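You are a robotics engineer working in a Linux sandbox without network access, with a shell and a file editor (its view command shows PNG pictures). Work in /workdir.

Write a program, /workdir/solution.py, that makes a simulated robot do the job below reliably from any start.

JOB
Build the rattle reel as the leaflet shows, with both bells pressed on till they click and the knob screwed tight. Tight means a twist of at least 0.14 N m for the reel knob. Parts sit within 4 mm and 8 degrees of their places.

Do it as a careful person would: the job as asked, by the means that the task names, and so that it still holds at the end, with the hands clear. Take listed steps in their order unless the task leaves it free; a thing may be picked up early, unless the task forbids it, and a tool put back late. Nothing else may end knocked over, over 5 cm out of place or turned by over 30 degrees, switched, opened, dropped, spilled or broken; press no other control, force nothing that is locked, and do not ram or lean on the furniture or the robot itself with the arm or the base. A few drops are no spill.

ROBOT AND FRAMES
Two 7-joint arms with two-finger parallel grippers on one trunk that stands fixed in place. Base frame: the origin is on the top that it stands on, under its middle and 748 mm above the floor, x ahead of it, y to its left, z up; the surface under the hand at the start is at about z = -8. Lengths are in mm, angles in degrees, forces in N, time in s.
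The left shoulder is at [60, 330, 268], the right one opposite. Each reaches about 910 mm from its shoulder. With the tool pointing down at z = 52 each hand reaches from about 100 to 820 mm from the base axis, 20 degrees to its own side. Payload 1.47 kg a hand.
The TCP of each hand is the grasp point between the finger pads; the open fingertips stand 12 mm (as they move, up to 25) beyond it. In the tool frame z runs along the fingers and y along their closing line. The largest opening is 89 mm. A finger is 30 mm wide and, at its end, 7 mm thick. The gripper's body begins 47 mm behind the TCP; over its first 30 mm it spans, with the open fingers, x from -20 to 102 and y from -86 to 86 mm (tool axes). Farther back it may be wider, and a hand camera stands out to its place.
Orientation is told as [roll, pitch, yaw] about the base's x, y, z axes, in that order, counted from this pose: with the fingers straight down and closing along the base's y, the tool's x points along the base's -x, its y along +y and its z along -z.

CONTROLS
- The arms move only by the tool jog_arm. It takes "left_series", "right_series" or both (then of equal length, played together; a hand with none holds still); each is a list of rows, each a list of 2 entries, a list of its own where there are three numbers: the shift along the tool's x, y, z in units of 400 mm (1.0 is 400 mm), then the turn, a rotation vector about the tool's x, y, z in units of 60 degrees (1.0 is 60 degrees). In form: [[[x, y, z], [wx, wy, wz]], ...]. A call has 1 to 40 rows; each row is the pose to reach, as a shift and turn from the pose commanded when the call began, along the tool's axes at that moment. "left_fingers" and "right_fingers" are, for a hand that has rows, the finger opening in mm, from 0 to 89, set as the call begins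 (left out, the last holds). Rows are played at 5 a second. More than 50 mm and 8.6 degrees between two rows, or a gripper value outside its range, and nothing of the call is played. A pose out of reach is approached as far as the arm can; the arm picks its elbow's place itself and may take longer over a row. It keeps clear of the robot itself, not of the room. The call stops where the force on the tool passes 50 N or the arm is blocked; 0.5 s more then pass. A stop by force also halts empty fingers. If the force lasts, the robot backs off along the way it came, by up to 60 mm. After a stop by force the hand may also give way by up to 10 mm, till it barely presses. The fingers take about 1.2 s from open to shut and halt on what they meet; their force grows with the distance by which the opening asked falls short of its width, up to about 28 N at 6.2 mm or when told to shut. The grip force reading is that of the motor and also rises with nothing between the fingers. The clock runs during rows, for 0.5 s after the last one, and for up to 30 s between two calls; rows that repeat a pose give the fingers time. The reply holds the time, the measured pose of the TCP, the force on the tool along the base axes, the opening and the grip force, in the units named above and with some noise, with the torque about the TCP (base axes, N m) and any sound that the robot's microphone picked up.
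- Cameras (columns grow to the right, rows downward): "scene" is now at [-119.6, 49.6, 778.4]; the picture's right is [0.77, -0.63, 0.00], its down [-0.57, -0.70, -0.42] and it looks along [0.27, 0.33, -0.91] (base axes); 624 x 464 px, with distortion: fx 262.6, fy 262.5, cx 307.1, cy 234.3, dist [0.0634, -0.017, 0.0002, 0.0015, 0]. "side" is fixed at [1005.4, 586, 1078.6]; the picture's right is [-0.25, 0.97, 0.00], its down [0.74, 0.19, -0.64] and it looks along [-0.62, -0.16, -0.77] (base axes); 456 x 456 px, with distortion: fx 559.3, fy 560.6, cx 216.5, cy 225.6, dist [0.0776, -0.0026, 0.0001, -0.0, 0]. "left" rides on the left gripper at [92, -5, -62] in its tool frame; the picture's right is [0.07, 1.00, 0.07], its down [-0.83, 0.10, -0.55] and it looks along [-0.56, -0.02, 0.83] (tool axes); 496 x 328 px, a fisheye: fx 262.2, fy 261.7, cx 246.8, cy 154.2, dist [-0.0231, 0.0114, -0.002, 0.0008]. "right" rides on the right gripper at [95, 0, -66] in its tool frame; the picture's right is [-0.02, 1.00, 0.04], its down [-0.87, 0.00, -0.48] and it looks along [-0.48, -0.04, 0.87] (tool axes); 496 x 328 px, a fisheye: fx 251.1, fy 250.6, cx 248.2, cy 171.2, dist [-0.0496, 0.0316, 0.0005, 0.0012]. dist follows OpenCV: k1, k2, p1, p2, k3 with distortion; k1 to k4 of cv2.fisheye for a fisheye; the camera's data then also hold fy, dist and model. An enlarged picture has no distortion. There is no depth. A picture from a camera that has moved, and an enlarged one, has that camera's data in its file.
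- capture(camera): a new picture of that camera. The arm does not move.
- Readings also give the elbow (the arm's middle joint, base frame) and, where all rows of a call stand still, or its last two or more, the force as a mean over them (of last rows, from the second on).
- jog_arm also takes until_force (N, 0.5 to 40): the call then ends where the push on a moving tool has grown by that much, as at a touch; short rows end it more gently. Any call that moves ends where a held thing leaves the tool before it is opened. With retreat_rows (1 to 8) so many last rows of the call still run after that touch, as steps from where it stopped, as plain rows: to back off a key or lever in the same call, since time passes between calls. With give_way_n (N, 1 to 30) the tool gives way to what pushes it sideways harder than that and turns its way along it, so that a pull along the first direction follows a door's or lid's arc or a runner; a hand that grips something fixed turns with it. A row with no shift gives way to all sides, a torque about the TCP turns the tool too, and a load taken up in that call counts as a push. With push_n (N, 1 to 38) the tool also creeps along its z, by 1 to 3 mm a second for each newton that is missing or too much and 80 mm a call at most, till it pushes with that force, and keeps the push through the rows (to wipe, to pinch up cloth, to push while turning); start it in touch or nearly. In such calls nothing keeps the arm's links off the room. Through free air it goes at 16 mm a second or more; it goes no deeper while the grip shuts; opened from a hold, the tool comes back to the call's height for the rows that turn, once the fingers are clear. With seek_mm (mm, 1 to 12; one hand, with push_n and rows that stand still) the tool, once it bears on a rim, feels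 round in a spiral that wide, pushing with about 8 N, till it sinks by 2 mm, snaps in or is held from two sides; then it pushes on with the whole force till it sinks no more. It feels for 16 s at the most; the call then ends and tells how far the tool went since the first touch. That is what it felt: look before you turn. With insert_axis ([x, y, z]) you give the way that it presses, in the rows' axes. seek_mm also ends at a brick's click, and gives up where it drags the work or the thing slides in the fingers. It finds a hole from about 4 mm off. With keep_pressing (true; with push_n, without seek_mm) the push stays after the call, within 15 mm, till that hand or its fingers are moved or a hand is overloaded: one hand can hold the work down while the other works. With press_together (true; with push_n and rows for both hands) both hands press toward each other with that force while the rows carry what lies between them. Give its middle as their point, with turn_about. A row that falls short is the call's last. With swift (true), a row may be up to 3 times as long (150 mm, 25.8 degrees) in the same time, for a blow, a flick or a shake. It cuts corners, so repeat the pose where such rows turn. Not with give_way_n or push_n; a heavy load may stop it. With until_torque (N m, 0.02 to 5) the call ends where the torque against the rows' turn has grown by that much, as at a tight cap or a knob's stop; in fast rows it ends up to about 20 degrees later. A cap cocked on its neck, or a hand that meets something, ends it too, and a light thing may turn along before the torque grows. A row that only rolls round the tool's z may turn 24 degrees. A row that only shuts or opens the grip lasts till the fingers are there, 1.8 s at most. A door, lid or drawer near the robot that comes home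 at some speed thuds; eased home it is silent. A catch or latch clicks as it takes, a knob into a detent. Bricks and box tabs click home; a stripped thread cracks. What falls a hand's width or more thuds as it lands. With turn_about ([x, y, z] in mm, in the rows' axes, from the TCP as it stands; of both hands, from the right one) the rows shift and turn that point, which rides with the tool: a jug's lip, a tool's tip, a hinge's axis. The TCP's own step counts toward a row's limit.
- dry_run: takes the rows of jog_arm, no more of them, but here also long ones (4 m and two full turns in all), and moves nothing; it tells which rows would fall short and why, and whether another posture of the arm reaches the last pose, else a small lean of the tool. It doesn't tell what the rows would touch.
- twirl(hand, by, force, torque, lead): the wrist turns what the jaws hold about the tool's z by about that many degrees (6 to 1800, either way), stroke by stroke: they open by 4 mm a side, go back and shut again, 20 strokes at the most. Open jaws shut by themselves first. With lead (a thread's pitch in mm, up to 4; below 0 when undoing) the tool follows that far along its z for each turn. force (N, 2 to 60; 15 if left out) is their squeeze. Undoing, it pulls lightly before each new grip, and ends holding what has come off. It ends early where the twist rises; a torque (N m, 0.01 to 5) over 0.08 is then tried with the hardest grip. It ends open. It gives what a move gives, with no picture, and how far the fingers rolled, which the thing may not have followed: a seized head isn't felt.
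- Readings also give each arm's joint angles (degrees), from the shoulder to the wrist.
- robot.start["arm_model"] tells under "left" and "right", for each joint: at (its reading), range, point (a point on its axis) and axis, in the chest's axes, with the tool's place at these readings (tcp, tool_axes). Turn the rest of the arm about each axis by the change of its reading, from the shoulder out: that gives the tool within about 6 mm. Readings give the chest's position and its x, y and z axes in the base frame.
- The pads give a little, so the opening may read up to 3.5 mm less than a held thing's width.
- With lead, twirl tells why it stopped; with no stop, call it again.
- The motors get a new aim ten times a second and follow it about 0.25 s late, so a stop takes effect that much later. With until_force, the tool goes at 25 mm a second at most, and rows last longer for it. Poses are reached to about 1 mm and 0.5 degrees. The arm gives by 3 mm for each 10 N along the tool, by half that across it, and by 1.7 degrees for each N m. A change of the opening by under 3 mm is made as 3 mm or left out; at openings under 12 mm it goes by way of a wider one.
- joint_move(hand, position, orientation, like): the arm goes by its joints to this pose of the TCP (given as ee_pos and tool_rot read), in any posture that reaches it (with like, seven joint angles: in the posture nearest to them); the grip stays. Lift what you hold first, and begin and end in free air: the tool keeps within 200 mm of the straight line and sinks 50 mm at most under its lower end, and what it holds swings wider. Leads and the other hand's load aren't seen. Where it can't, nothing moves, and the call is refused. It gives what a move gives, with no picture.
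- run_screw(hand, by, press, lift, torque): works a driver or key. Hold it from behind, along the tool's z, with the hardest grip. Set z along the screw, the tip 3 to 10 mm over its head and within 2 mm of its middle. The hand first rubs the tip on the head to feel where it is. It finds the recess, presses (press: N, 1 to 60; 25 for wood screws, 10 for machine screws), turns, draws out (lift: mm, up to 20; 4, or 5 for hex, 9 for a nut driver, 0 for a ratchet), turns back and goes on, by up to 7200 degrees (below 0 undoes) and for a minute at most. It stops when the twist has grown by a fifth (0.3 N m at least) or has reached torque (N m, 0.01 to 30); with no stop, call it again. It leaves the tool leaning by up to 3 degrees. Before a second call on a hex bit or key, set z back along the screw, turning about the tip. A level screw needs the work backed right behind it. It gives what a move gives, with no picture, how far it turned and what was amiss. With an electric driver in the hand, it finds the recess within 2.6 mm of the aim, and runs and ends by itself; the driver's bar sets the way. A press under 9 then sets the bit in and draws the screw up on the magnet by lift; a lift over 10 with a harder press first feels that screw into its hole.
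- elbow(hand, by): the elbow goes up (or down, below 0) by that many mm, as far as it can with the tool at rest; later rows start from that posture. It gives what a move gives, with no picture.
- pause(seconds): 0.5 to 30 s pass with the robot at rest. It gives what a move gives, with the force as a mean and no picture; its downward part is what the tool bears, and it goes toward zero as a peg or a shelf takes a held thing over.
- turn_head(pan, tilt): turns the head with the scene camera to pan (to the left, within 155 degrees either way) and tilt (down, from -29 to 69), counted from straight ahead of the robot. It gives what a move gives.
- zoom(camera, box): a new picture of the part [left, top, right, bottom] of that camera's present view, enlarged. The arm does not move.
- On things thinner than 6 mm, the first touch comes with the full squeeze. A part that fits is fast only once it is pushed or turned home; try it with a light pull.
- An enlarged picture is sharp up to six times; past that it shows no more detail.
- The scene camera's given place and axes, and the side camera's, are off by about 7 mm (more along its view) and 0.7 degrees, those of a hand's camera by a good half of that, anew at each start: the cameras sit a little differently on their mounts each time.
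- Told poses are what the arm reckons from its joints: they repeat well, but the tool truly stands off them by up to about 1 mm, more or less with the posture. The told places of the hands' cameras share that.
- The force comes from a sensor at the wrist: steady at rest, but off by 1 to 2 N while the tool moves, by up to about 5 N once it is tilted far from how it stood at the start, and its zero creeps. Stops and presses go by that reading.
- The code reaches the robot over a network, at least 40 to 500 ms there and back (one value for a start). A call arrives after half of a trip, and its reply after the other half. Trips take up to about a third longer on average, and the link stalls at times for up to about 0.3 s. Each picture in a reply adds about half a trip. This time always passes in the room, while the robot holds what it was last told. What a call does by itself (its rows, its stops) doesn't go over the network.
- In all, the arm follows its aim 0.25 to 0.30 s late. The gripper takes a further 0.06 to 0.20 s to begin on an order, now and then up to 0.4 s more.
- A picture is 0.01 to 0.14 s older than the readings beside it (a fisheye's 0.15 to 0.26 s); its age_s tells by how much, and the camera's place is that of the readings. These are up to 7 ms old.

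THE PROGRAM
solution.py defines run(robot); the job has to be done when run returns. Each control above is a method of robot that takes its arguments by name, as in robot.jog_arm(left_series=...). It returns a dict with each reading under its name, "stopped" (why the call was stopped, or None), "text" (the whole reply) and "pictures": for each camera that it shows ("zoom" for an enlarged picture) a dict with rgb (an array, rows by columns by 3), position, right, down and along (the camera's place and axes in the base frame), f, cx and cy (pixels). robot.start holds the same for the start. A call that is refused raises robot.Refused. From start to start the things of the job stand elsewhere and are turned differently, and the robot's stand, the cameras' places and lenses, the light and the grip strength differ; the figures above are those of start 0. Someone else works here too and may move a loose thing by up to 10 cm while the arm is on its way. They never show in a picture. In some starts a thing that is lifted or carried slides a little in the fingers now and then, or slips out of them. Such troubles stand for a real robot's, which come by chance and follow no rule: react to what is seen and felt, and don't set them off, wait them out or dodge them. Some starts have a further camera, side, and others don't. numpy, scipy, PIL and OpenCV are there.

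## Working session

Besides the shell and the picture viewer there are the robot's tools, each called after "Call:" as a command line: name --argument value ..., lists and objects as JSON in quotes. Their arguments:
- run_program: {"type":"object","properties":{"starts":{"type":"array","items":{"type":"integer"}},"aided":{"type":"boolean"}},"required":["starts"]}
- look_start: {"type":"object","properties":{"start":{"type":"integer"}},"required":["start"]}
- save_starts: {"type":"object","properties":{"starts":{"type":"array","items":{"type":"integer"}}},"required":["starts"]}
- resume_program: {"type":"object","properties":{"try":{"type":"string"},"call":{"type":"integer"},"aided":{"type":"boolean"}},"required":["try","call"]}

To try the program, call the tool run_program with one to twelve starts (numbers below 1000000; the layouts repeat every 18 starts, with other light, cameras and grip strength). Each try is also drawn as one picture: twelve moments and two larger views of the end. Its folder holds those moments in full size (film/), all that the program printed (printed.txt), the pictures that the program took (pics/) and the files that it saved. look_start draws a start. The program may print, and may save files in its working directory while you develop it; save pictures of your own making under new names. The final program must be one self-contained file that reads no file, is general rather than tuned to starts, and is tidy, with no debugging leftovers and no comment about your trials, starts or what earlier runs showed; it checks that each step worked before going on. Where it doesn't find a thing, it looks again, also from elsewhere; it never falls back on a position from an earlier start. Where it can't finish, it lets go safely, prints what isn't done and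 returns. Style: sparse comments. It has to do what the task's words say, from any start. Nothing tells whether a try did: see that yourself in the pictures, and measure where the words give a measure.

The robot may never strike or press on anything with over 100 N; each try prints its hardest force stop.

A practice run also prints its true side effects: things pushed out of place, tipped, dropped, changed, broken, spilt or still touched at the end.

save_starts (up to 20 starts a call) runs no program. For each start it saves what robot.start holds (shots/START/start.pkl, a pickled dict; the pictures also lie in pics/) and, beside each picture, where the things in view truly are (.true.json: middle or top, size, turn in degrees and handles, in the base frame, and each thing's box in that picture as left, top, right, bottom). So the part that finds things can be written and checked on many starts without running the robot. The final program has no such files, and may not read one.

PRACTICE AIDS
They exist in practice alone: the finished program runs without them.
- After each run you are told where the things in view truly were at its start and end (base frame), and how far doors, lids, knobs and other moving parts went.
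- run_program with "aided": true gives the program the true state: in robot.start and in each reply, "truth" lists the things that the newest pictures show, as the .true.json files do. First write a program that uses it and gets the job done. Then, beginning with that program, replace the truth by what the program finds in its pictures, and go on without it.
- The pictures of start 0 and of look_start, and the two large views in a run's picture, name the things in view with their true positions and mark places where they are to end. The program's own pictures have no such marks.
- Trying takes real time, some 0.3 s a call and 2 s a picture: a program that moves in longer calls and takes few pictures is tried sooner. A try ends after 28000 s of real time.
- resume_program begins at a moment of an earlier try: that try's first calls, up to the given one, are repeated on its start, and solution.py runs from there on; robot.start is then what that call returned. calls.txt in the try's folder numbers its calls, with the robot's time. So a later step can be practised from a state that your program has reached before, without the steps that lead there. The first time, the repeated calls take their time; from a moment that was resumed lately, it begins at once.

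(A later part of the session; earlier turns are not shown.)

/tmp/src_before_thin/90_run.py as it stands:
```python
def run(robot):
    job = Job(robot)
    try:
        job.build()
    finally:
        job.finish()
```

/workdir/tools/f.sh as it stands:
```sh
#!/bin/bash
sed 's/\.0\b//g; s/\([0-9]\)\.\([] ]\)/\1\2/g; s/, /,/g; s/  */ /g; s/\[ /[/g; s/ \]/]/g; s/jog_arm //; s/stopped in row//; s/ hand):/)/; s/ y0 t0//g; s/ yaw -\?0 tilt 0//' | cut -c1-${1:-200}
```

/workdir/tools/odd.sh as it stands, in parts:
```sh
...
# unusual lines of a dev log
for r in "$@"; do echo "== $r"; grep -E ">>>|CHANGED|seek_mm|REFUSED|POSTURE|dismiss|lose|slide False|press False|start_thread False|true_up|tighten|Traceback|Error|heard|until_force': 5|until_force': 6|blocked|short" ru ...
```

Call:
run_program --starts '[43,44,46,48,50,71]' --aided true

```text
start 43: the program ran to its end; ended at 2831 s after 1041 calls; force stops 0; side effects: none; picture: runs/020_start43/film.png
truly, at the start (base frame, mm): reel wall plate middle [263.0, -63.0, 51.0], turned -75.0 degrees; axle spacer middle [396.0, -135.0, -1.0], turned 33.0 degrees; pegged disc middle [121.0, 204.0, 6.0], turned -82.0 degrees; reel rung middle [103.0, 99.0, 20.0], turned 44.0 degrees; reel rung middle [324.0, -201.0, 20.0], turned 21.0 degrees; reel rung middle [460.0, 81.0, 20.0], turned -41.0 degrees; reel rung middle [218.0, -273.0, 20.0], turned 143.0 degrees; cover disc middle [316.0, 325.0, 4.0], turned -92.0 degrees; sleigh bell middle [443.0, -79.0, 2.0], turned 96.0 degrees; sleigh bell middle [391.0, 213.0, 2.0], turned -147.0 degrees; reel knob middle [372.0, 67.0, 2.0], turned 149.0 degrees; reel leaflet middle [598.0, -37.0, 127.0], turned -93.0 degrees; decoy back middle [371.0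, -461.0, 14.0], turned -114.0 degrees; decoy wing middle [279.0, -458.0, 4.0], turned -90.0 degrees
truly, at the end (base frame, mm): reel wall plate middle [263.0, -63.0, 51.0], turned -75.0 degrees; axle spacer middle [263.0, -63.0, 15.0], turned -132.0 degrees; pegged disc middle [264.0, -63.0, 36.0], turned -75.0 degrees; reel rung middle [254.0, -27.0, 60.0], turned -1.0 degrees; reel rung middle [300.0, -54.0, 60.0], turned -25.0 degrees; reel rung middle [227.0, -73.0, 60.0], turned -101.0 degrees; reel rung middle [273.0, -100.0, 60.0], turned 174.0 degrees; cover disc middle [364.0, 33.0, 17.0], turned -153.0 degrees; sleigh bell middle [236.0, -48.0, 44.0], turned 42.0 degrees; sleigh bell middle [291.0, -78.0, 44.0], turned 84.0 degrees; reel knob middle [374.0, 66.0, 3.0], turned 142.0 degrees
truly, parts that move: mailer right lid wing turns from 90 (shut) to 0 (open) degrees: 0 at the start, 0 to 0 on the way, 0 at the end; mailer right inner wall turns from 90 (shut) to 0 (open) degrees: -0 at the start, -0 to -0 on the way, -0 at the end; mailer right wall top turns from 90 (shut) to 0 (open) degrees: -0 at the start, -0 to -0 on the way, -0 at the end; mailer lid turns from 90 (shut) to 0 (open) degrees: -0 at the start, -0 to -0 on the way, -0 at the end; mailer right back ear turns from 90 (shut) to 0 (open) degrees: 0 at the start, 0 to 0 on the way, 0 at the end
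Setback: the spacer is not in the fingers
Setback: the pegged disc is not in the fingers
Setback: the pegged disc lies otherwise than it seemed
Setback: the bell is not in the fingers
Setback: the bell is not in the fingers
Setback: the rung is not in the fingers
Setback: the cover disc is not in the fingers
Setback: no cover disc is to be seen
Setback: no cover disc is to be seen
Setback: no cover disc is to be seen
Setback: no cover disc is to be seen
Setback: no cover disc is to be seen
Setback: no cover disc is to be seen
Setback: no cover disc is to be seen
Setback: no cover disc is to be seen
Setback: no cover disc is to be seen
Setback: no cover disc is to be seen
Setback: no cover disc is to be seen
Setback: no cover disc is to be seen
Setback: no cover disc is to be seen
Setback: no cover disc is to be seen
Not done: cover disc, knob

start 44: the program ran to its end; ended at 2832 s after 776 calls; force stops 0; side effects: none; picture: runs/020_start44/film.png
truly, at the start (base frame, mm): reel wall plate middle [259.0, -40.0, 57.0], turned -147.0 degrees; axle spacer middle [263.0, -143.0, 4.0], turned -15.0 degrees; pegged disc middle [115.0, 135.0, 11.0], turned 122.0 degrees; reel rung middle [206.0, -194.0, 26.0], turned 83.0 degrees; reel rung middle [395.0, -166.0, 26.0], turned 49.0 degrees; reel rung middle [392.0, -58.0, 26.0], turned 27.0 degrees; reel rung middle [362.0, -214.0, 26.0], turned 100.0 degrees; cover disc middle [327.0, 204.0, 9.0], turned -44.0 degrees; sleigh bell middle [327.0, 332.0, 7.0], turned 44.0 degrees; sleigh bell middle [419.0, -1.0, 7.0], turned -41.0 degrees; reel knob middle [487.0, -155.0, 7.0], turned 160.0 degrees; reel leaflet middle [591.0, 92.0, 125.0], turned -96.0 degrees; decoy wing middle [308.0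, -378.0, 10.0], turned -101.0 degrees; decoy back middle [436.0, -438.0, 21.0], turned -134.0 degrees; decoy wing middle [208.0, -360.0, 10.0], turned -95.0 degrees
truly, at the end (base frame, mm): reel wall plate middle [258.0, -40.0, 57.0], turned -147.0 degrees; axle spacer middle [259.0, -41.0, 21.0], turned -64.0 degrees; pegged disc middle [390.0, -205.0, 23.0], turned -91.0 degrees; reel rung middle [206.0, -194.0, 26.0], turned 83.0 degrees; reel rung middle [367.0, -221.0, 6.0], turned 34.0 degrees; reel rung middle [424.0, -51.0, 6.0], turned 110.0 degrees; reel rung middle [322.0, -266.0, 26.0], turned 64.0 degrees; cover disc middle [327.0, 204.0, 9.0], turned -44.0 degrees; sleigh bell middle [327.0, 332.0, 7.0], turned 44.0 degrees; sleigh bell middle [419.0, -1.0, 7.0], turned -41.0 degrees; reel knob middle [487.0, -155.0, 7.0], turned 160.0 degrees
Setback: the spacer is not in the fingers
Setback: the pegged disc lies otherwise than it seemed
Setback: the pegged disc is not in the fingers
Setback: no pegged disc is to be seen
Setback: no pegged disc is to be seen
Setback: no pegged disc is to be seen
Setback: no pegged disc is to be seen
Setback: no pegged disc is to be seen
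Setback: no pegged disc is to be seen
Setback: no pegged disc is to be seen
Setback: no pegged disc is to be seen
Setback: no pegged disc is to be seen
Setback: no pegged disc is to be seen
Setback: no pegged disc is to be seen
Setback: no pegged disc is to be seen
Setback: no pegged disc is to be seen
Setback: no pegged disc is to be seen
Setback: no pegged disc is to be seen
Setback: no pegged disc is to be seen
Setback: no pegged disc is to be seen
Setback: no pegged disc is to be seen
Not done: pegged disc, bell, rung, cover disc, knob

start 46: the program ran to its end; ended at 1031 s after 575 calls; force stops 0; side effects: none; picture: runs/020_start46/film.png
truly, at the start (base frame, mm): reel wall plate middle [306.0, 114.0, 50.0], turned -163.0 degrees; axle spacer middle [237.0, -205.0, -3.0], turned 126.0 degrees; pegged disc middle [437.0, 379.0, 5.0], turned 72.0 degrees; reel rung middle [314.0, -139.0, 19.0], turned 85.0 degrees; reel rung middle [326.0, -2.0, 19.0], turned -142.0 degrees; reel rung middle [389.0, -58.0, 19.0], turned -46.0 degrees; reel rung middle [105.0, -203.0, 19.0], turned -107.0 degrees; cover disc middle [212.0, 273.0, 3.0], turned 116.0 degrees; sleigh bell middle [439.0, 117.0, 0.0], turned 120.0 degrees; sleigh bell middle [364.0, -224.0, 0.0], turned 102.0 degrees; reel knob middle [186.0, -92.0, 0.0], turned -164.0 degrees; reel leaflet middle [592.0, 13.0, 131.0], turned -82.0 degrees; decoy wing middle [392.0, -333.0, 3.0], turned -133.0 degrees
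truly, at the end (base frame, mm): reel wall plate middle [306.0, 114.0, 50.0], turned -163.0 degrees; axle spacer middle [306.0, 113.0, 14.0], turned -148.0 degrees; pegged disc middle [307.0, 113.0, 35.0], turned 19.0 degrees; reel rung middle [342.0, 126.0, 59.0], turned 134.0 degrees; reel rung middle [271.0, 100.0, 59.0], turned 144.0 degrees; reel rung middle [319.0, 77.0, 59.0], turned 34.0 degrees; reel rung middle [295.0, 149.0, 59.0], turned 4.0 degrees; cover disc middle [307.0, 114.0, 90.0], turned 109.0 degrees; sleigh bell middle [320.0, 141.0, 43.0], turned 73.0 degrees; sleigh bell middle [293.0, 85.0, 43.0], turned 2.0 degrees; reel knob middle [207.0, 52.0, 0.0], turned 129.0 degrees
Setback: the spacer is not in the fingers
Setback: the spacer is not in the fingers
Setback: the pegged disc is not in the fingers
Setback: the bell is not in the fingers
Setback: the rung is not in the fingers
Setback: the cover disc is not in the fingers
Setback: the knob is not in the fingers
Setback: the knob lies otherwise than it seemed
Setback: no hand gets at the knob
Setback: no hand gets at the knob
Setback: no hand gets at the knob
Setback: no hand gets at the knob
Setback: no hand gets at the knob
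Setback: no hand gets at the knob
Setback: no hand gets at the knob
Setback: no hand gets at the knob
Setback: no hand gets at the knob
Setback: no hand gets at the knob
Setback: no hand gets at the knob
Setback: no hand gets at the knob
Setback: no hand gets at the knob
Not done: knob

start 48: the program ran to its end; ended at 1834 s after 655 calls; force stops 0; side effects: none; picture: runs/020_start48/film.png
truly, at the start (base frame, mm): reel wall plate middle [226.0, -36.0, 53.0], turned -39.0 degrees; axle spacer middle [428.0, -126.0, -2.0], turned 75.0 degrees; pegged disc middle [211.0, 251.0, 6.0], turned 65.0 degrees; reel rung middle [454.0, -203.0, 21.0], turned 17.0 degrees; reel rung middle [251.0, -329.0, 21.0], turned 54.0 degrees; reel rung middle [482.0, -258.0, 21.0], turned -117.0 degrees; reel rung middle [146.0, -225.0, 21.0], turned -5.0 degrees; cover disc middle [473.0, 273.0, 4.0], turned -165.0 degrees; sleigh bell middle [390.0, -111.0, 1.0], turned -132.0 degrees; sleigh bell middle [364.0, -30.0, 1.0], turned -49.0 degrees; reel knob middle [272.0, 95.0, 1.0], turned -66.0 degrees; reel leaflet middle [615.0, -44.0, 122.0], turned -87.0 degrees; decoy wing middle [349.0, -398.0, 3.0], turned -78.0 degrees; decoy wing middle [279.0, -486.0, 3.0], turned -92.0 degrees; decoy back middle [464.0, -506.0, 14.0], turned -130.0 degrees
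truly, at the end (base frame, mm): reel wall plate middle [226.0, -36.0, 53.0], turned -39.0 degrees; axle spacer middle [225.0, -36.0, 16.0], turned -92.0 degrees; pegged disc middle [225.0, -36.0, 38.0], turned -40.0 degrees; reel rung middle [454.0, -203.0, 21.0], turned 17.0 degrees; reel rung middle [251.0, -329.0, 21.0], turned 54.0 degrees; reel rung middle [482.0, -258.0, 21.0], turned -117.0 degrees; reel rung middle [146.0, -225.0, 21.0], turned -5.0 degrees; cover disc middle [473.0, 273.0, 4.0], turned -165.0 degrees; sleigh bell middle [258.0, -33.0, 46.0], turned 92.0 degrees; sleigh bell middle [489.0, -235.0, 4.0], turned 83.0 degrees; reel knob middle [272.0, 95.0, 1.0], turned -66.0 degrees
truly, parts that move: mailer right inner wall turns from 90 (shut) to 0 (open) degrees: -0 at the start, -0 to -0 on the way, -0 at the end
Setback: the spacer is not in the fingers
Setback: the fingers met something at the spacer
Setback: the spacer lies otherwise than it seemed
Setback: the spacer lies otherwise than it seemed
Setback: the spacer lies otherwise than it seemed
Setback: the pegged disc is not in the fingers
Setback: the bell is not in the fingers
Setback: no bell is to be seen
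Setback: no bell is to be seen
Setback: the bell is not where it seemed to be
Setback: the bell is not where it seemed to be
Setback: the bell is not where it seemed to be
Setback: the bell is not where it seemed to be
Setback: the bell is not where it seemed to be
Setback: the bell is not where it seemed to be
Setback: the bell is not where it seemed to be
Setback: the bell is not where it seemed to be
Setback: no bell is to be seen
Setback: no bell is to be seen
Setback: no bell is to be seen
Setback: no bell is to be seen
Not done: bell, rung, cover disc, knob

start 50: the program ran to its end; ended at 2803 s after 939 calls; force stops 0; side effects: reel bell1 on the floor; picture: runs/020_start50/film.png
truly, at the start (base frame, mm): reel wall plate middle [344.0, -52.0, 49.0], turned -173.0 degrees; axle spacer middle [132.0, -45.0, -3.0], turned -86.0 degrees; pegged disc middle [225.0, 282.0, 4.0], turned -126.0 degrees; reel rung middle [213.0, 156.0, 18.0], turned 131.0 degrees; reel rung middle [344.0, -164.0, 18.0], turned 88.0 degrees; reel rung middle [230.0, 44.0, 18.0], turned 21.0 degrees; reel rung middle [187.0, -18.0, 18.0], turned -98.0 degrees; cover disc middle [388.0, 282.0, 2.0], turned -142.0 degrees; sleigh bell middle [228.0, 109.0, 0.0], turned -103.0 degrees; sleigh bell middle [237.0, -143.0, 0.0], turned -155.0 degrees; reel knob middle [172.0, 28.0, 0.0], turned -144.0 degrees; reel leaflet middle [581.0, 60.0, 120.0], turned -86.0 degrees; decoy wing middle [360.0, -367.0, 1.0], turned -119.0 degrees; decoy wing middle [257.0, -371.0, 1.0], turned -136.0 degrees
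truly, at the end (base frame, mm): reel wall plate middle [345.0, -51.0, 49.0], turned -173.0 degrees; axle spacer middle [344.0, -52.0, 13.0], turned -138.0 degrees; pegged disc middle [344.0, -52.0, 34.0], turned -169.0 degrees; reel rung middle [213.0, 156.0, 18.0], turned 131.0 degrees; reel rung middle [344.0, -164.0, 18.0], turned 88.0 degrees; reel rung middle [209.0, 71.0, -1.0], turned 41.0 degrees; reel rung middle [187.0, -18.0, 18.0], turned -98.0 degrees; cover disc middle [388.0, 282.0, 2.0], turned -142.0 degrees; sleigh bell middle [362.0, -26.0, 42.0], turned 91.0 degrees; sleigh bell middle [517.0, 248.0, -740.0], turned -5.0 degrees; reel knob middle [169.0, 32.0, 0.0], turned -147.0 degrees
truly, parts that move: mailer right inner wall turns from 90 (shut) to 0 (open) degrees: -0 at the start, -0 to -0 on the way, -0 at the end; mailer right wall top turns from 90 (shut) to 0 (open) degrees: -0 at the start, -0 to -0 on the way, -0 at the end; mailer right lid wing turns from 90 (shut) to 0 (open) degrees: 0 at the start, 0 to 0 on the way, 0 at the end; mailer right back ear turns from 90 (shut) to 0 (open) degrees: 0 at the start, 0 to 0 on the way, 0 at the end
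Setback: the spacer is not in the fingers
Setback: the pegged disc is not in the fingers
Setback: the bell is not in the fingers
Setback: the bell is not where it seemed to be
Setback: no bell is to be seen
Setback: no bell is to be seen
Setback: no bell is to be seen
Setback: the bell is not where it seemed to be
Setback: no bell is to be seen
Setback: no bell is to be seen
Setback: no bell is to be seen
Setback: no bell is to be seen
Setback: no bell is to be seen
Setback: no bell is to be seen
Setback: no bell is to be seen
Setback: no bell is to be seen
Setback: no bell is to be seen
Setback: no bell is to be seen
Setback: no bell is to be seen
Setback: the bell is not where it seemed to be
Setback: no bell is to be seen
Not done: bell, rung, cover disc, knob

start 71: the program ran to its end; ended at 1489 s after 609 calls; force stops 0; side effects: none; picture: runs/020_start71/film.png
truly, at the start (base frame, mm): reel wall plate middle [413.0, 5.0, 58.0], turned -171.0 degrees; axle spacer middle [404.0, -167.0, 5.0], turned -121.0 degrees; pegged disc middle [179.0, 38.0, 13.0], turned 12.0 degrees; reel rung middle [427.0, 91.0, 27.0], turned 53.0 degrees; reel rung middle [579.0, 4.0, 27.0], turned -157.0 degrees; reel rung middle [636.0, 258.0, 27.0], turned -165.0 degrees; reel rung middle [513.0, 119.0, 27.0], turned -143.0 degrees; cover disc middle [149.0, -168.0, 11.0], turned -167.0 degrees; sleigh bell middle [638.0, 24.0, 8.0], turned 107.0 degrees; sleigh bell middle [588.0, 81.0, 8.0], turned 56.0 degrees; reel knob middle [430.0, 162.0, 8.0], turned 54.0 degrees; reel leaflet middle [401.0, 340.0, 123.0], turned 7.0 degrees
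truly, at the end (base frame, mm): reel wall plate middle [413.0, 5.0, 58.0], turned -171.0 degrees; axle spacer middle [412.0, 5.0, 22.0], turned 33.0 degrees; pegged disc middle [412.0, 5.0, 43.0], turned -174.0 degrees; reel rung middle [375.0, 1.0, 67.0], turned 117.0 degrees; reel rung middle [450.0, 9.0, 67.0], turned -140.0 degrees; reel rung middle [416.0, -33.0, 67.0], turned -115.0 degrees; reel rung middle [409.0, 43.0, 67.0], turned 165.0 degrees; cover disc middle [413.0, 5.0, 98.0], turned 96.0 degrees; sleigh bell middle [393.0, -19.0, 51.0], turned 152.0 degrees; sleigh bell middle [432.0, 30.0, 51.0], turned 23.0 degrees; reel knob middle [616.0, 189.0, 8.0], turned -157.0 degrees
Setback: the spacer is not in the fingers
Setback: the pegged disc is not in the fingers
Setback: the plate is not where it was
Setback: the bell is not in the fingers
Setback: the rung is not in the fingers
Setback: the cover disc is not in the fingers
Setback: the knob is not in the fingers
Setback: the plate is not where it was
Setback: the plate is not where it was
Setback: the plate is not where it was
Setback: the plate is not where it was
Setback: the plate is not where it was
Setback: the plate is not where it was
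Setback: the plate is not where it was
Setback: the plate is not where it was
Setback: the plate is not where it was
Setback: the plate is not where it was
Setback: the plate is not where it was
Setback: the plate is not where it was
Setback: the plate is not where it was
Setback: the plate is not where it was
Not done: knob
```

```bash
cd /workdir; for s in 43 44 46 48 50 71; do echo "== $s"; grep -h "adjust\|feel\|calib" runs/020_start$s/out.txt | head -4 | sed 's/\[[^]]*\] \[[^]]*\] size/size/; s/ \[[^]]*\] yaw.*scene err \[[^]]*\]//' | tools/f.sh 90 | tr '\n' ' '; echo; grep -E "DROP|sought|left the tool" runs/020_start$s/out.txt | sed 's/array//g; s/ yaw [-0-9.]*//' | tools/f.sh 150 | head -13; done
```

```text
== 43
[68] adjust [263.61 -62.67 -7.66] 0.9358 [98] feel [263.53 -62.63 110.44] 110.74136013499785 [98] adjust [263.6 -62.71 -7.34] 0.9357 [98] calib right size 0.9357 table -7.34 ERR[0.6 0.3 0.7] 
[134] DROP spacer [367.3 -101.8 94.3] tilt 0.9 call 56
[142] sought [(([360.,-120., -1]),0,0.78)] TRUE []
[236] DROP pegged disc [370.6 -89.5 139.6] tilt 0.2 call 105
[244] sought [(([382.,-87., 7]),0,0.63)] TRUE []
[486] sought [(([457.,268., 3]),75,0.76)] TRUE [([236,-49,44],0),([457,269,2],94)]
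[527] DROP bell [471.2 277.7 318.5] tilt 94 call 230
[536] sought [(([519.,280., 3]),75,0.81)] TRUE [([236,-49,44],0),([518,280,2],94)]
[934] DROP rung [254.6 -193.5 105.8] tilt 0.4 call 406
[949] sought [(([173.,-153., 2]),90,1),(([104., 96., 21]),0,0.66)] TRUE [([103,99,20],0),([299,-53,60],0),([227,-73,60],0),([173,-152,1],90)]
[1139] DROP cover disc [365.3 30.2 181.2] tilt 0.3 call 499
[1185] sought [] TRUE [([364,33,17],15)]
== 44
[63] adjust [257.93 -40.43 -2.71] 0.9472 [87] feel [257.86 -40.42 116.83] 117.04136013499786 [87] adjust [257.93 -40.46 -2.48] 0.9471 [87] calib right size 0.9471 table -2.48 ERR[-1.1 -0.5 0.3] 
[119] DROP spacer [294.3 -76 138.8] tilt 0.2 call 57
[125] sought [(([372.,-100., 4]),0,0.76)] TRUE [([374,-99,4],0)]
[209] DROP pegged disc [310.6 -45.8 200.5] tilt 11 call 107
[256] sought [] TRUE [([390,-205,23],14)]
== 46
[55] adjust [305.77 113.19 -10.06] 0.9430 [75] feel [305.73 113.25 108.95] 108.94136013499784 [75] adjust [305.77 113.19 -10.07] 0.9430 [75] calib left size 0.9430 table -10.07 ERR[-0.2 -0.8 -0.6] y-0 t0 
[99] sought [(([182.,-178., -3]),0,0.77)] TRUE [([183,-177,-3],0)]
[126] DROP spacer [330.9 6.2 121.2] tilt 1.5 call 65
[132] sought [(([405., 56., -3]),0,0.78)] TRUE [([406,58,-3],0)]
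[211] DROP pegged disc [425.5 271.1 103.2] tilt 0.9 call 113
[217] sought [(([427.,271., 4]),0,0.74)] TRUE [([427,272,5],0)]
[306] DROP bell [252.5 -291.3 250.5] tilt 34.4 call 163
[311] sought [(([439.,116., 0]),94,1),(([299.,-164., 0]),94,0.66),(([567.,759., 2]),0,0.54)] TRUE [([439,117,0],94),([300,-161,0],94)]
[645] DROP rung [174 -142.8 96.6] tilt 0.2 call 374
[651] sought [(([149.,-199., -1]),90,0.62),(([306.,-39., -1]),90,0.6)] TRUE [([341,125,59],0),([306,-37,0],90),([317,77,59],0),([149,-198,0],90)]
[901] DROP cover disc [258.6 221 150.8] tilt 0.1 call 512
[907] sought [(([262.,219., 2]),0,0.65)] TRUE [([262,219,3],0)]
[979] DROP knob [213.4 -40.3 96.5] tilt 0.4 call 562
[984] sought [(([210., 51., -1]),0,0.77)] TRUE [([207,52,0],180)]
== 48
[62] adjust [225.93 -35.09 -9.33] 0.9855 [81] feel [225.92 -35.25 115.04] 115.84136013499784 [81] adjust [225.77 -35.11 -8.51] 0.9854 [81] calib right size 0.9854 table -8.51 ERR[-0.2 0.8 0.7] 
[108] DROP spacer [362.4 -60.8 93.4] tilt 0.1 call 54
[134] sought [(([408.,-84., 4]),90,0.56)] TRUE [([409,-83,3],90)]
[372] DROP pegged disc [169.7 147.3 277.9] tilt 32.3 call 158
[377] sought [(([161.,147., 6]),0,0.6)] TRUE [([161,147,6],0)]
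[480] DROP bell [359.1 -16.6 109.2] tilt 94.1 call 214
[518] sought [(([370.,-101., 2]),94,1)] TRUE [([370,-102,1],94),([489,-235,4],0)]
[921] sought [] TRUE [([258,-33,46],0),([489,-235,4],0)]
[952] sought [] TRUE [([258,-33,46],0),([489,-235,4],0)]
[981] sought [] TRUE [([258,-33,46],0),([489,-235,4],0)]
[1103] sought [(([261.,-330., 2]),94,0.58)] TRUE [([258,-33,46],0),([489,-235,4],0)]
[1116] sought [] TRUE [([258,-33,46],0),([489,-235,4],0)]
[1237] sought [(([258.,-331., 2]),94,0.41)] TRUE [([258,-33,46],0),([489,-235,4],0)]
[1251] sought [] TRUE [([258,-33,46],0),([489,-235,4],0)]
== 50
[63] adjust [344.91 -51.57 -9.34] 0.9376 [83] feel [344.92 -51.65 108.98] 108.44136013499784 [83] adjust [344.92 -51.54 -9.91] 0.9378 [83] calib right size 0.9378 table -9.91 ERR[0.9 0.4 0.3] 
[110] DROP spacer [331.1 -52.8 135.8] tilt 2.5 call 52
[123] sought [(([315.,-54., 14]),0,1)] TRUE [([313,-54,13],180)]
[202] DROP pegged disc [361 149.9 105] tilt 1.8 call 102
[209] sought [(([352.,146., 4]),0,0.74)] TRUE []
[335] DROP bell [334.8 36.4 295.8] tilt 66.2 call 165
[376] sought [] TRUE [([228,109,0],94),([517,248,-740],94)]
[848] sought [] TRUE [([362,-26,42],0),([517,248,-740],94)]
[1284] sought [] TRUE [([362,-26,42],0),([517,248,-740],94)]
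[2673] sought [] TRUE [([362,-26,42],0),([517,248,-740],94)]
== 71
[63] adjust [412.94 5.13 -1.05] 0.9431 [83] feel [412.94 5.15 117.97] 117.74136013499785 [83] adjust [412.92 5.16 -1.29] 0.9432 [83] calib right size 0.9432 table -1.29 ERR[-0.1 0.2 0.2] y-0 t0 
[105] DROP spacer [426.9 -128.6 93.7] tilt 1.5 call 53
[110] sought [(([397.,-168., 5]),0,0.77)] TRUE [([398,-168,5],180)]
[145] #78 {'until_force': 6}  15 (right) the held thing left the tool [417.7,1.6,85.7] F [0.4,-1,0.7] T [0.05,0.08,0]
[179] DROP pegged disc [153.6 101.4 113.6] tilt 47.7 call 98
[185] sought [(([147.,107., 13]),0,0.59)] TRUE [([148,107,13],0)]
[324] DROP bell [411.6 -141.2 85.1] tilt 93.6 call 153
[330] sought [(([585., 83., 9]),94,1),(([400.,-103., 9]),94,0.73),(([460.,-807., 10]),75,0.57),(([427.,-812., 12]),138,0.56)] TRUE [([401,-102,8],94),
[627] DROP rung [537.9 19.9 92.4] tilt 0.1 call 326
[632] sought [(([514.,118., 27]),0,0.79),(([427., 91., 27]),0,0.77),(([538., 20., 27]),0,0.74),(([636.,256., 27]),0,0.71)] TRUE [([427,91,27],0),([537
[847] DROP cover disc [159.9 -157 74.7] tilt 0.1 call 464
[853] sought [(([158.,-157., 11]),0,0.75)] TRUE [([158,-158,11],0)]
[954] DROP knob [430.2 105.8 114.6] tilt 0.4 call 532
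[959] sought [(([614.,185., 8]),0,0.72)] TRUE [([616,189,8],180)]
```

```bash
cd /workdir && wc -l src/*.py && cat build.sh mk.sh && ls runs | tail -30
```

```text
  114 src/10_geom.py
  132 src/20_shapes.py
  145 src/30_vision.py
  159 src/40_finding.py
   64 src/45_room.py
   90 src/50_arm.py
  314 src/60_hand.py
  370 src/70_sight.py
  509 src/80_job.py
    6 src/90_run.py
 1903 total
#!/bin/bash
cd /workdir; cat src/[1-8]*.py > tools/lib.py; cat src/[1-8]*.py ${1:-src/90_run.py} > solution.py
#!/bin/bash
# dev build: libs + instrumentation + experiment
cd /workdir; cat src/[1-8]*.py > tools/lib.py; cat src/[1-8]*.py exp/devlog.py "$@" > solution.py; python -c "import ast;ast.parse(open('solution.py').read())"
012_start2
013_start2
014_start11
014_start17
014_start20
014_start23
015_start18
015_start22
015_start29
015_start38
016_start36
016_start38
016_start40
016_start41
017_start37
017_start39
017_start42
017_start45
017_start49
017_start51
017_start52
017_start53
018_start49
019_start49
020_start43
020_start44
020_start46
020_start48
020_start50
020_start71
```

```bash
cd /workdir && cat src/10_geom.py src/20_shapes.py src/30_vision.py
```

```text
"""Builds the rattle reel: spacer, pegged disc, two bells, four rungs, cover disc, knob."""
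import contextlib
import itertools

import cv2
import numpy as np
from scipy.optimize import least_squares
from scipy.sparse.csgraph import dijkstra
from scipy.spatial import Delaunay, cKDTree
from scipy.spatial.transform import Rotation

# ---------------------------------------------------------------- geometry

X, Y, Z = np.eye(3)
DOWN = np.diag([-1.0, 1.0, -1.0])


def norm(v):
    return np.linalg.norm(v, axis=-1)


def unit(v):
    return v / (norm(v)[..., None] + 1e-12)


def turn(rotvec):
    return Rotation.from_rotvec(np.array(rotvec, float), degrees=True).as_matrix()


def rotvec(R):
    return Rotation.from_matrix(R).as_rotvec(degrees=True)


def heading(v):
    return np.degrees(np.arctan2(v[1], v[0]))


def compass(degrees):
    a = np.radians(degrees)
    return np.stack([np.cos(a), np.sin(a), 0 * a], -1)


def wrap(degrees, period=360):
    return (degrees + period / 2) % period - period / 2


def angle(a, b):
    return np.degrees(np.arctan2(norm(np.cross(a, b)), a @ b))


def swing(a, b):
    """The least turn that takes direction a to direction b."""
    return turn(unit(np.cross(a, b)) * angle(a, b))


def grid(reach, step):
    span = np.arange(-reach, reach + 0.1, step)
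    return np.stack(np.meshgrid(span, span, [0]), -1).reshape(-1, 3)


def box_distance(P, centre, half):
    d = abs(P - centre) - half
    return norm(np.maximum(d, 0)) + np.minimum(d.max(-1), 0)


def line_distance(P, a, b):
    along = np.clip((P - a) @ (b - a) / ((b - a) @ (b - a) + 1e-9), 0, 1)
    return norm(P - a - along[..., None] * (b - a))


class Pose:
    def __init__(self, p=(0, 0, 0), R=None):
        self.p = np.array(p, float)
        self.R = np.eye(3) if R is None else np.array(R, float)

    def __matmul__(self, other):
        return Pose(self(other.p), self.R @ other.R)

    def __call__(self, points):
        return np.asarray(points, float) @ self.R.T + self.p

    def __add__(self, shift):
        return Pose(self.p + shift, self.R)

    @property
    def inv(self):
        return Pose(-self.R.T @ self.p, self.R.T)

    @property
    def axis(self):
        return self.R[:, 2]

    @property
    def yaw(self):
        return heading(self.R[:, 0])

    @property
    def tilt(self):
        return angle(self.axis, Z)

    def turned(self, R, about):
        return Pose(about + R @ (self.p - about), R @ self.R)


def leaning(yaw, lean):
    """Tool axes with the camera toward `yaw` and raised by `lean`; the fingers close level."""
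    return turn(Z * (yaw + 180)) @ turn(Y * lean) @ DOWN


def finger_tip(opening):
    """How far the fingertips stand beyond the TCP; the fingers swing on 55 mm links."""
    return np.sqrt(55 ** 2 - (opening / 2 - 9) ** 2) - 30


# ---------------------------------------------------------------- the kit, at full size

class Shape:
    """Turned bodies (x, y, outline as radius and height), flat circles (x, y, z, radius, facing) and a board."""

    def __init__(self, name, bodies, circles=(), board=None, period=None):
        self.name, self.circles, self.board, self.period = name, list(circles), board, period
        self.bodies = [(x, y, np.array(outline, float)) for x, y, outline in bodies]
        self.height = max(o[:, 1].max() for _, _, o in self.bodies)
        self.radius = np.hypot(*board[:2]) if board else self.bodies[0][2][:, 0].max()
        self.middle = Z * (board[2] if board else self.height / 2)

    def inside(self, P, skin=0.25):
        hit = np.zeros(P.shape[:-1], bool)
        for x, y, o in self.bodies:
            z = o[:, 1] + 1e-4 * np.arange(len(o))
            r = np.minimum(np.interp(P[..., 2] + skin, z, o[:, 0], 0, 0), np.interp(P[..., 2] - skin, z, o[:, 0], 0, 0))
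            hit |= np.hypot(P[..., 0] - x, P[..., 1] - y) < r - skin
        if self.board:
            a, b, h = self.board
            hit |= (abs(P - h / 2 * Z) < np.array([a, b, h / 2]) - skin).all(-1)
        return hit

    def distance(self, P):
        gap = box_distance(P, (0, 0, self.board[2] / 2), np.multiply(self.board, (1, 1, 0.5))) if self.board else np.inf
        for x, y, o in self.bodies:
            flat = np.stack([np.hypot(P[..., 0] - x, P[..., 1] - y), P[..., 2]], -1)
            for (r0, z0), (r1, z1) in zip(o, o[1:]):
                gap = np.minimum(gap, box_distance(flat, (0, (z0 + z1) / 2), (max(r0, r1), (z1 - z0) / 2)))
        return gap

    def hull(self, spare=0.0):
        """Points round the board, or else round the main body."""
        if self.board:
            return np.array(list(itertools.product((-1, 1), (-1, 1), (0, 1)))) * np.add(self.board, (spare, spare, 0))
        ring = compass(np.arange(0, 360, 30))
        return np.vstack([(r + spare) * ring + (z + spare * (2 * z / self.height - 1)) * Z for r, z in self.bodies[0][2]])

    def rests(self, tilt, spot, size):
        """Its poses, every way round, when it lies at this tilt with its middle over the spot."""
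        yaws = np.arange(0, 360, 15) if tilt % 180 else np.arange(0, self.period or 1, 400 / self.radius)
        tipped = Pose(R=turn(Y * tilt))
        tipped += -size * (tipped(self.middle) * [1, 1, 0] + Z * tipped(self.hull())[:, 2].min())
        return [Pose(spot, turn(Z * yaw)) @ tipped for yaw in yaws]

    def hides(self, P, eye):
        steps = np.r_[0.8, 1.6, np.arange(2.5, max(2.2 * self.radius, 1.2 * self.height, 110), 2.5)]
        return self.inside(P[:, None] + unit(eye - P)[:, None] * steps[:, None]).any(1)

    def edges(self, eye, density=1.0):
        """Points and tangents of the edges and outlines that show from the eye."""
        points, tangents = [], []

        def ring(centre, r):
            out = compass(np.linspace(0, 360, 4 * max(2, round(3 * density * r ** 0.6)), endpoint=False))
            return centre + r * out, out

        def line(a, b):
            n = int(np.ceil(1.6 * density * norm(b - a) ** 0.65))
            points.append(a + (b - a) * ((np.arange(n) + 0.5) / n)[:, None])
            tangents.append(np.tile(unit(b - a), (n, 1)))

        for x, y, o in self.bodies:
            foot = np.array([x, y, 0.0])
            e = eye - foot
            step = np.diff(np.vstack([[0, o[0, 1]], o, [0, o[-1, 1]]]), axis=0)
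            normals = unit(step[:, ::-1] * [1, -1])
            for i, (r, z) in enumerate(o):
                P, out = ring(foot + z * Z, r)
                below, above = (((eye - P) * (n[0] * out + n[1] * Z)).sum(1) > 0 for n in normals[i:i + 2])
                keep = below | above if normals[i] @ normals[i + 1] < 0.66 else below ^ above
                points.append(P[keep])
                tangents.append(np.cross(Z, out[keep]))
                nr, nz = normals[i + 1]
                if nr > 0.01 and abs(c := (r - nz * (e[2] - z) / nr) / (norm(e[:2]) + 1e-9)) < 1:
                    for side in (-1, 1):
                        out = compass(heading(e) + side * np.degrees(np.arccos(c)))
                        line(foot + r * out + z * Z, foot + o[i + 1, 0] * out + o[i + 1, 1] * Z)
        for x, y, z, r, facing in self.circles:
            if (eye[2] - z) * facing > 0:
                P, out = ring(np.array([x, y, z]), r)
                points.append(P)
                tangents.append(np.cross(Z, out))
        if self.board:
            corners = np.array([[1, 1, 1], [-1, 1, 1], [-1, -1, 1], [1, -1, 1]]) * np.array(self.board, float)
            for a, b in zip(corners, np.roll(corners, 1, 0)):
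                line(a, b)
        P, T = np.vstack(points), np.vstack(tangents)
        shown = ~self.hides(P, eye)
        return P[shown], T[shown]


def joined(pieces, size):
    """One shape from upright (shape, pose) pieces."""
    bodies, circles = [], []
    for shape, pose in pieces:
        pose = Pose(pose.p / size, turn(Z * pose.yaw))
        bodies += [(*pose([x, y, 0])[:2], outline + [0, pose.p[2]]) for x, y, outline in shape.bodies]
        circles += [(*pose(c[:3]), *c[3:]) for c in shape.circles]
    return Shape('reel', bodies, circles)


def around(radius, degrees):
    return [tuple(radius * compass(a)[:2]) for a in degrees]


PEGS, STUDS = around(40, (0, 90, 180, 270)), around(33.3, (45, 225))
DISC = [(53, 0), (54, 1), (54, 9), (53.2, 9.6), (13, 10)]
SCREWS = [(x, y, 18, 4.25, 1) for x in (-70, 70) for y in (-45, 45)]

PLATE = Shape('wall plate', [(0, 0, [(4, 18), (4, 124.3), (3, 126.2)])], SCREWS + [(0, 0, 18, 20, 1)],
              board=(84.6, 59.6, 16.6), period=180)
SPACER = Shape('spacer', [(0, 0, [(13, 0), (13, 14)])], [(0, 0, 14, 4.6, 1), (0, 0, 0, 4.6, -1)])
PEGGED = Shape('pegged disc', [(0, 0, DISC + [(13, 30)])]
               + [(x, y, [(4, 10), (4, 17.2), (2, 20)]) for x, y in PEGS]
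               + [(x, y, [(3, 10), (3, 14.2), (1.8, 15.9)]) for x, y in STUDS],
               [(0, 0, 30, 4.6, 1), (0, 0, 0, 4.6, -1)], period=180)
BELL = Shape('bell', [(0, 0, [(8, 0), (8, 7.8), (9.9, 9.7), (10.5, 10.9), (10.5, 20), (9.6, 21.8), (4.1, 26.6)])],
             [(0, 0, 0, 3.5, -1)])
RUNG = Shape('rung', [(0, 0, [(9.5, 0), (9.5, 50), (4.6, 50), (4.6, 57.1), (2.1, 60.6)])], [(0, 0, 0, 4.6, -1)])
COVER = Shape('cover disc', [(0, 0, DISC + [(13, 26)])],
              [(0, 0, 26, 4.6, 1), (0, 0, 0, 4.6, -1)] + [(x, y, z, 5.2, s) for x, y in PEGS for z, s in ((10, 1), (0, -1))],
              period=90)
KNOB = Shape('knob', [(0, 0, [(9.5, 0), (9.5, 9), (15.9, 9), (15.9, 19.6)])])

KIT = {PLATE: 1, SPACER: 1, PEGGED: 1, BELL: 2, RUNG: 4, COVER: 1, KNOB: 1}
SEAT = {SPACER: 18, PEGGED: 32, BELL: 42, RUNG: 42, COVER: 92, KNOB: 119}
DECK = {PLATE: 18, PEGGED: 10, RUNG: 60, COVER: 10}
WIDTH = {PLATE: 8, SPACER: 26, PEGGED: 26, BELL: 21, RUNG: 19, COVER: 26, KNOB: 32}
WAIST = {SPACER: 7, PEGGED: 22, BELL: 13.5, RUNG: 22, COVER: 20, KNOB: 14}


# ---------------------------------------------------------------- fitting shapes to pictures

OPPONENT = np.array([[0.33, 0.33, 0.33], [1.0, -1.0, 0.0], [0.4, 0.4, -0.8]], np.float32)


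def sample(image, uv):
    flat = np.clip(uv.reshape(-1, 2), -9, 9999).astype(np.float32)
    padded = np.vstack([flat, np.zeros((1024 - len(flat) % 1024, 2), np.float32)]).reshape(-1, 1024, 2)
    out = cv2.remap(image, padded, None, cv2.INTER_LINEAR)
    return out.reshape((-1,) + image.shape[2:])[:len(flat)].reshape(uv.shape[:-1] + image.shape[2:])


def blur(image, sigma):
    return cv2.GaussianBlur(image, (0, 0), sigma)


class View:
    """A pinhole picture; `open` marks the pixels that the robot doesn't cover."""

    def __init__(self, picture, camera, tool=None):
        self.rgb = np.asarray(picture['rgb'], np.float32)
        self.camera, self.tool = camera, tool
        self.f, self.centre = picture['f'], np.array([picture['cx'], picture['cy']])
        self.colour = blur(self.rgb @ OPPONENT.T, 0.8)
        self.open = np.zeros(self.rgb.shape[:2], np.float32)
        self.open[3:-3, 3:-3] = 1
        self.grains = {}

    def project(self, P):
        q = self.camera.inv(P)
        return q[..., :2] / np.maximum(q[..., 2:], 1) * self.f + self.centre

    def pixels_per_mm(self, point):
        return self.f / max(self.camera.inv(point)[2], 1)

    def paint(self, mask, corners, value):
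        if self.camera.inv(corners)[:, 2].min() > 10:
            cv2.fillConvexPoly(mask, cv2.convexHull(np.int32(self.project(corners).round())), value)

    def cover(self, corners):
        self.paint(self.open, corners, 0)

    def shows(self, points):
        return (sample(self.open, self.project(points)) > 0.99).mean()

    def patches(self, image, shape, pose, size):
        """The image's pixels within the shape's outline, and those round it."""
        marks = np.zeros(self.open.shape, np.uint8)
        for spare, mark in ((14, 2), (5, 0), (-2, 1)):
            self.paint(marks, pose(shape.hull(spare) * size), mark)
        x, y, w, h = cv2.boundingRect(marks)
        window = np.s_[y:y + h, x:x + w]
        return [image[window][(marks[window] == mark) & (self.open[window] > 0)] for mark in (1, 2)]

    def grain(self, sigma):
        """Edge strength (0 to 1) times the cosine and sine of twice the edge's direction."""
        if sigma not in self.grains:
            colour = blur(self.colour, sigma / 2)
            gx, gy = (cv2.Sobel(colour, -1, *d) * sigma / 8 / np.sqrt(colour[..., :1] + 15) for d in ((1, 0), (0, 1)))
            xx, yy, xy = (gx * gx).sum(2), (gy * gy).sum(2), (gx * gy).sum(2)
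            self.grains[sigma] = blur(np.dstack([xx - yy, 2 * xy]) * (self.open / (xx + yy + 0.3 ** 2))[..., None], sigma / 2)
        return self.grains[sigma]

    def search(self, shape, poses, size, reach, others=(), step=1.5):
        """Slides the shape in each pose up to `reach` mm over the table; (score, pose) pairs, the best first."""
        shifts = grid(reach, step)
        grain = self.grain(max(1, round(step * self.pixels_per_mm(poses[0].p) * 0.8)))
        found = []
        for pose in poses:
            P, _, n = self.outline(shape, pose, size, 0.5, others)
            wanted = np.c_[n[:, 0] ** 2 - n[:, 1] ** 2, 2 * n[:, 0] * n[:, 1]]
            score = np.einsum('spk,pk->s', sample(grain, self.project(pose(P * size) + shifts[:, None])), wanted)
            found.append((score.max() / (len(P) + 5), pose + shifts[score.argmax()]))
        return sorted(found, key=lambda f: -f[0])

    def best_quarter(self, shape, pose, size, others=()):
        """Of the pose and its quarter turns, the one that accounts for the most edges."""
        poses = [pose @ Pose(R=turn(Z * yaw)) for yaw in range(0, shape.period or 360, 90)]
        evidence = [(Fit(shape, self, at, size, [0] * 6, 1, others=others).support - 0.2).sum() for at in poses]
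        evidence[0] += 4
        return poses[np.argmax(evidence)]

    def outline(self, shape, pose, size, density=1.0, others=()):
        """Edge points in the shape's frame, their pixels and their normals in the picture."""
        P, T = shape.edges(pose.inv(self.camera.p) / size, density)
        for other, at in others:
            shown = ~other.hides(at.inv(pose(P * size)) / size, at.inv(self.camera.p) / size)
            P, T = P[shown], T[shown]
        uv = self.project(pose(P * size))
        along = unit(self.project(pose((P + 0.1 * T) * size)) - uv)
        _, apart = np.unique((uv * density / self.pixels_per_mm(pose.p)).round() @ [1, 1e4], return_index=True)
        return P[apart], uv[apart], along[apart, ::-1] * [1, -1]

    def match(self, shape, pose, size, reach, others=()):
        """For each edge point the likeliest edge of the picture within `reach` pixels, and its weight."""
        P, uv, n = self.outline(shape, pose, size, others=others)
        keep = sample(self.open, uv) > 0.99
        P, uv, n = P[keep], uv[keep], n[keep]
        offsets = np.arange(-np.ceil(reach) - 2, np.ceil(reach) + 2.1, 0.5)
        across = uv[:, None] + n[:, None] * offsets[:, None]
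        side = (n[:, ::-1] * [1, -1])[:, None]
        strips = [sample(self.colour, across + k * side) for k in (-1.5, 0, 1.5)]
        mean = sum(strips) / 3
        slope = norm(mean[:, 2:] - mean[:, :-2])
        skew = norm(strips[2] - strips[0])[:, 2:-2] / 3
        left, mid, right = slope[:, :-2], slope[:, 1:-1], slope[:, 2:]
        peak = (mid >= left) & (mid > right) & (skew < 0.55 * mid) & (sample(self.open, across[:, 2:-2]) > 0.99)
        contrast = mid / np.sqrt(mean[:, 2:-2, 0] + 15)
        strength = peak * contrast ** 2 / (contrast ** 2 + 0.3 ** 2)
        where = offsets[2:-2] + 0.25 * (right - left) / np.maximum(2 * mid - left - right, 1e-6) * peak
        best = np.arange(len(P)), (strength * np.exp(-1.2 * (where / reach) ** 2)).argmax(1)
        return P, uv + n * where[best][:, None], n, strength[best]


class Fit:
    """Moves a shape onto its edges. `slack` is how far it may shift (mm) and turn (degrees) along `axes`."""

    def __init__(self, shape, view, pose, size, slack, reach=2.0, axes=np.eye(3), others=(), growth=0.0):
        slack = np.r_[slack, growth]
        middle = pose(shape.middle * size)

        def moved(x):
            x = x * slack
            return pose.turned(turn(axes @ x[3:6]), middle) + axes @ x[:3], size + x[6]

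        def misses(x):
            at, grown = moved(x)
            return ((view.project(at(P * grown)) - uv) * normals).sum(1)

        x = np.zeros(7)
        scale = view.pixels_per_mm(middle)
        last = max(2.0, 0.5 * scale)
        for span in np.geomspace(max(1.25 * last, reach * scale), last, 5):
            P, uv, normals, strength = view.match(shape, *moved(x), span, others)
            r = misses(x)
            J = np.stack([(misses(x + 1e-3 * e) - r) / 1e-3 for e in np.eye(7)], 1)
            for _ in range(4):
                w = strength / (1 + (r / (0.35 * span)) ** 2) ** 2 / (0.6 * span) ** 2
                step = -np.linalg.solve(J.T @ (J * w[:, None]) + np.eye(7), J.T @ (w * r) + x)
                x, r = x + step, r + J @ step
        self.shape, self.points, (self.pose, self.size) = shape, P, moved(x)
        self.support = strength * np.exp(-(r / (0.75 * last)) ** 2)
        self.score = self.support.sum() / (len(r) + 10)
```

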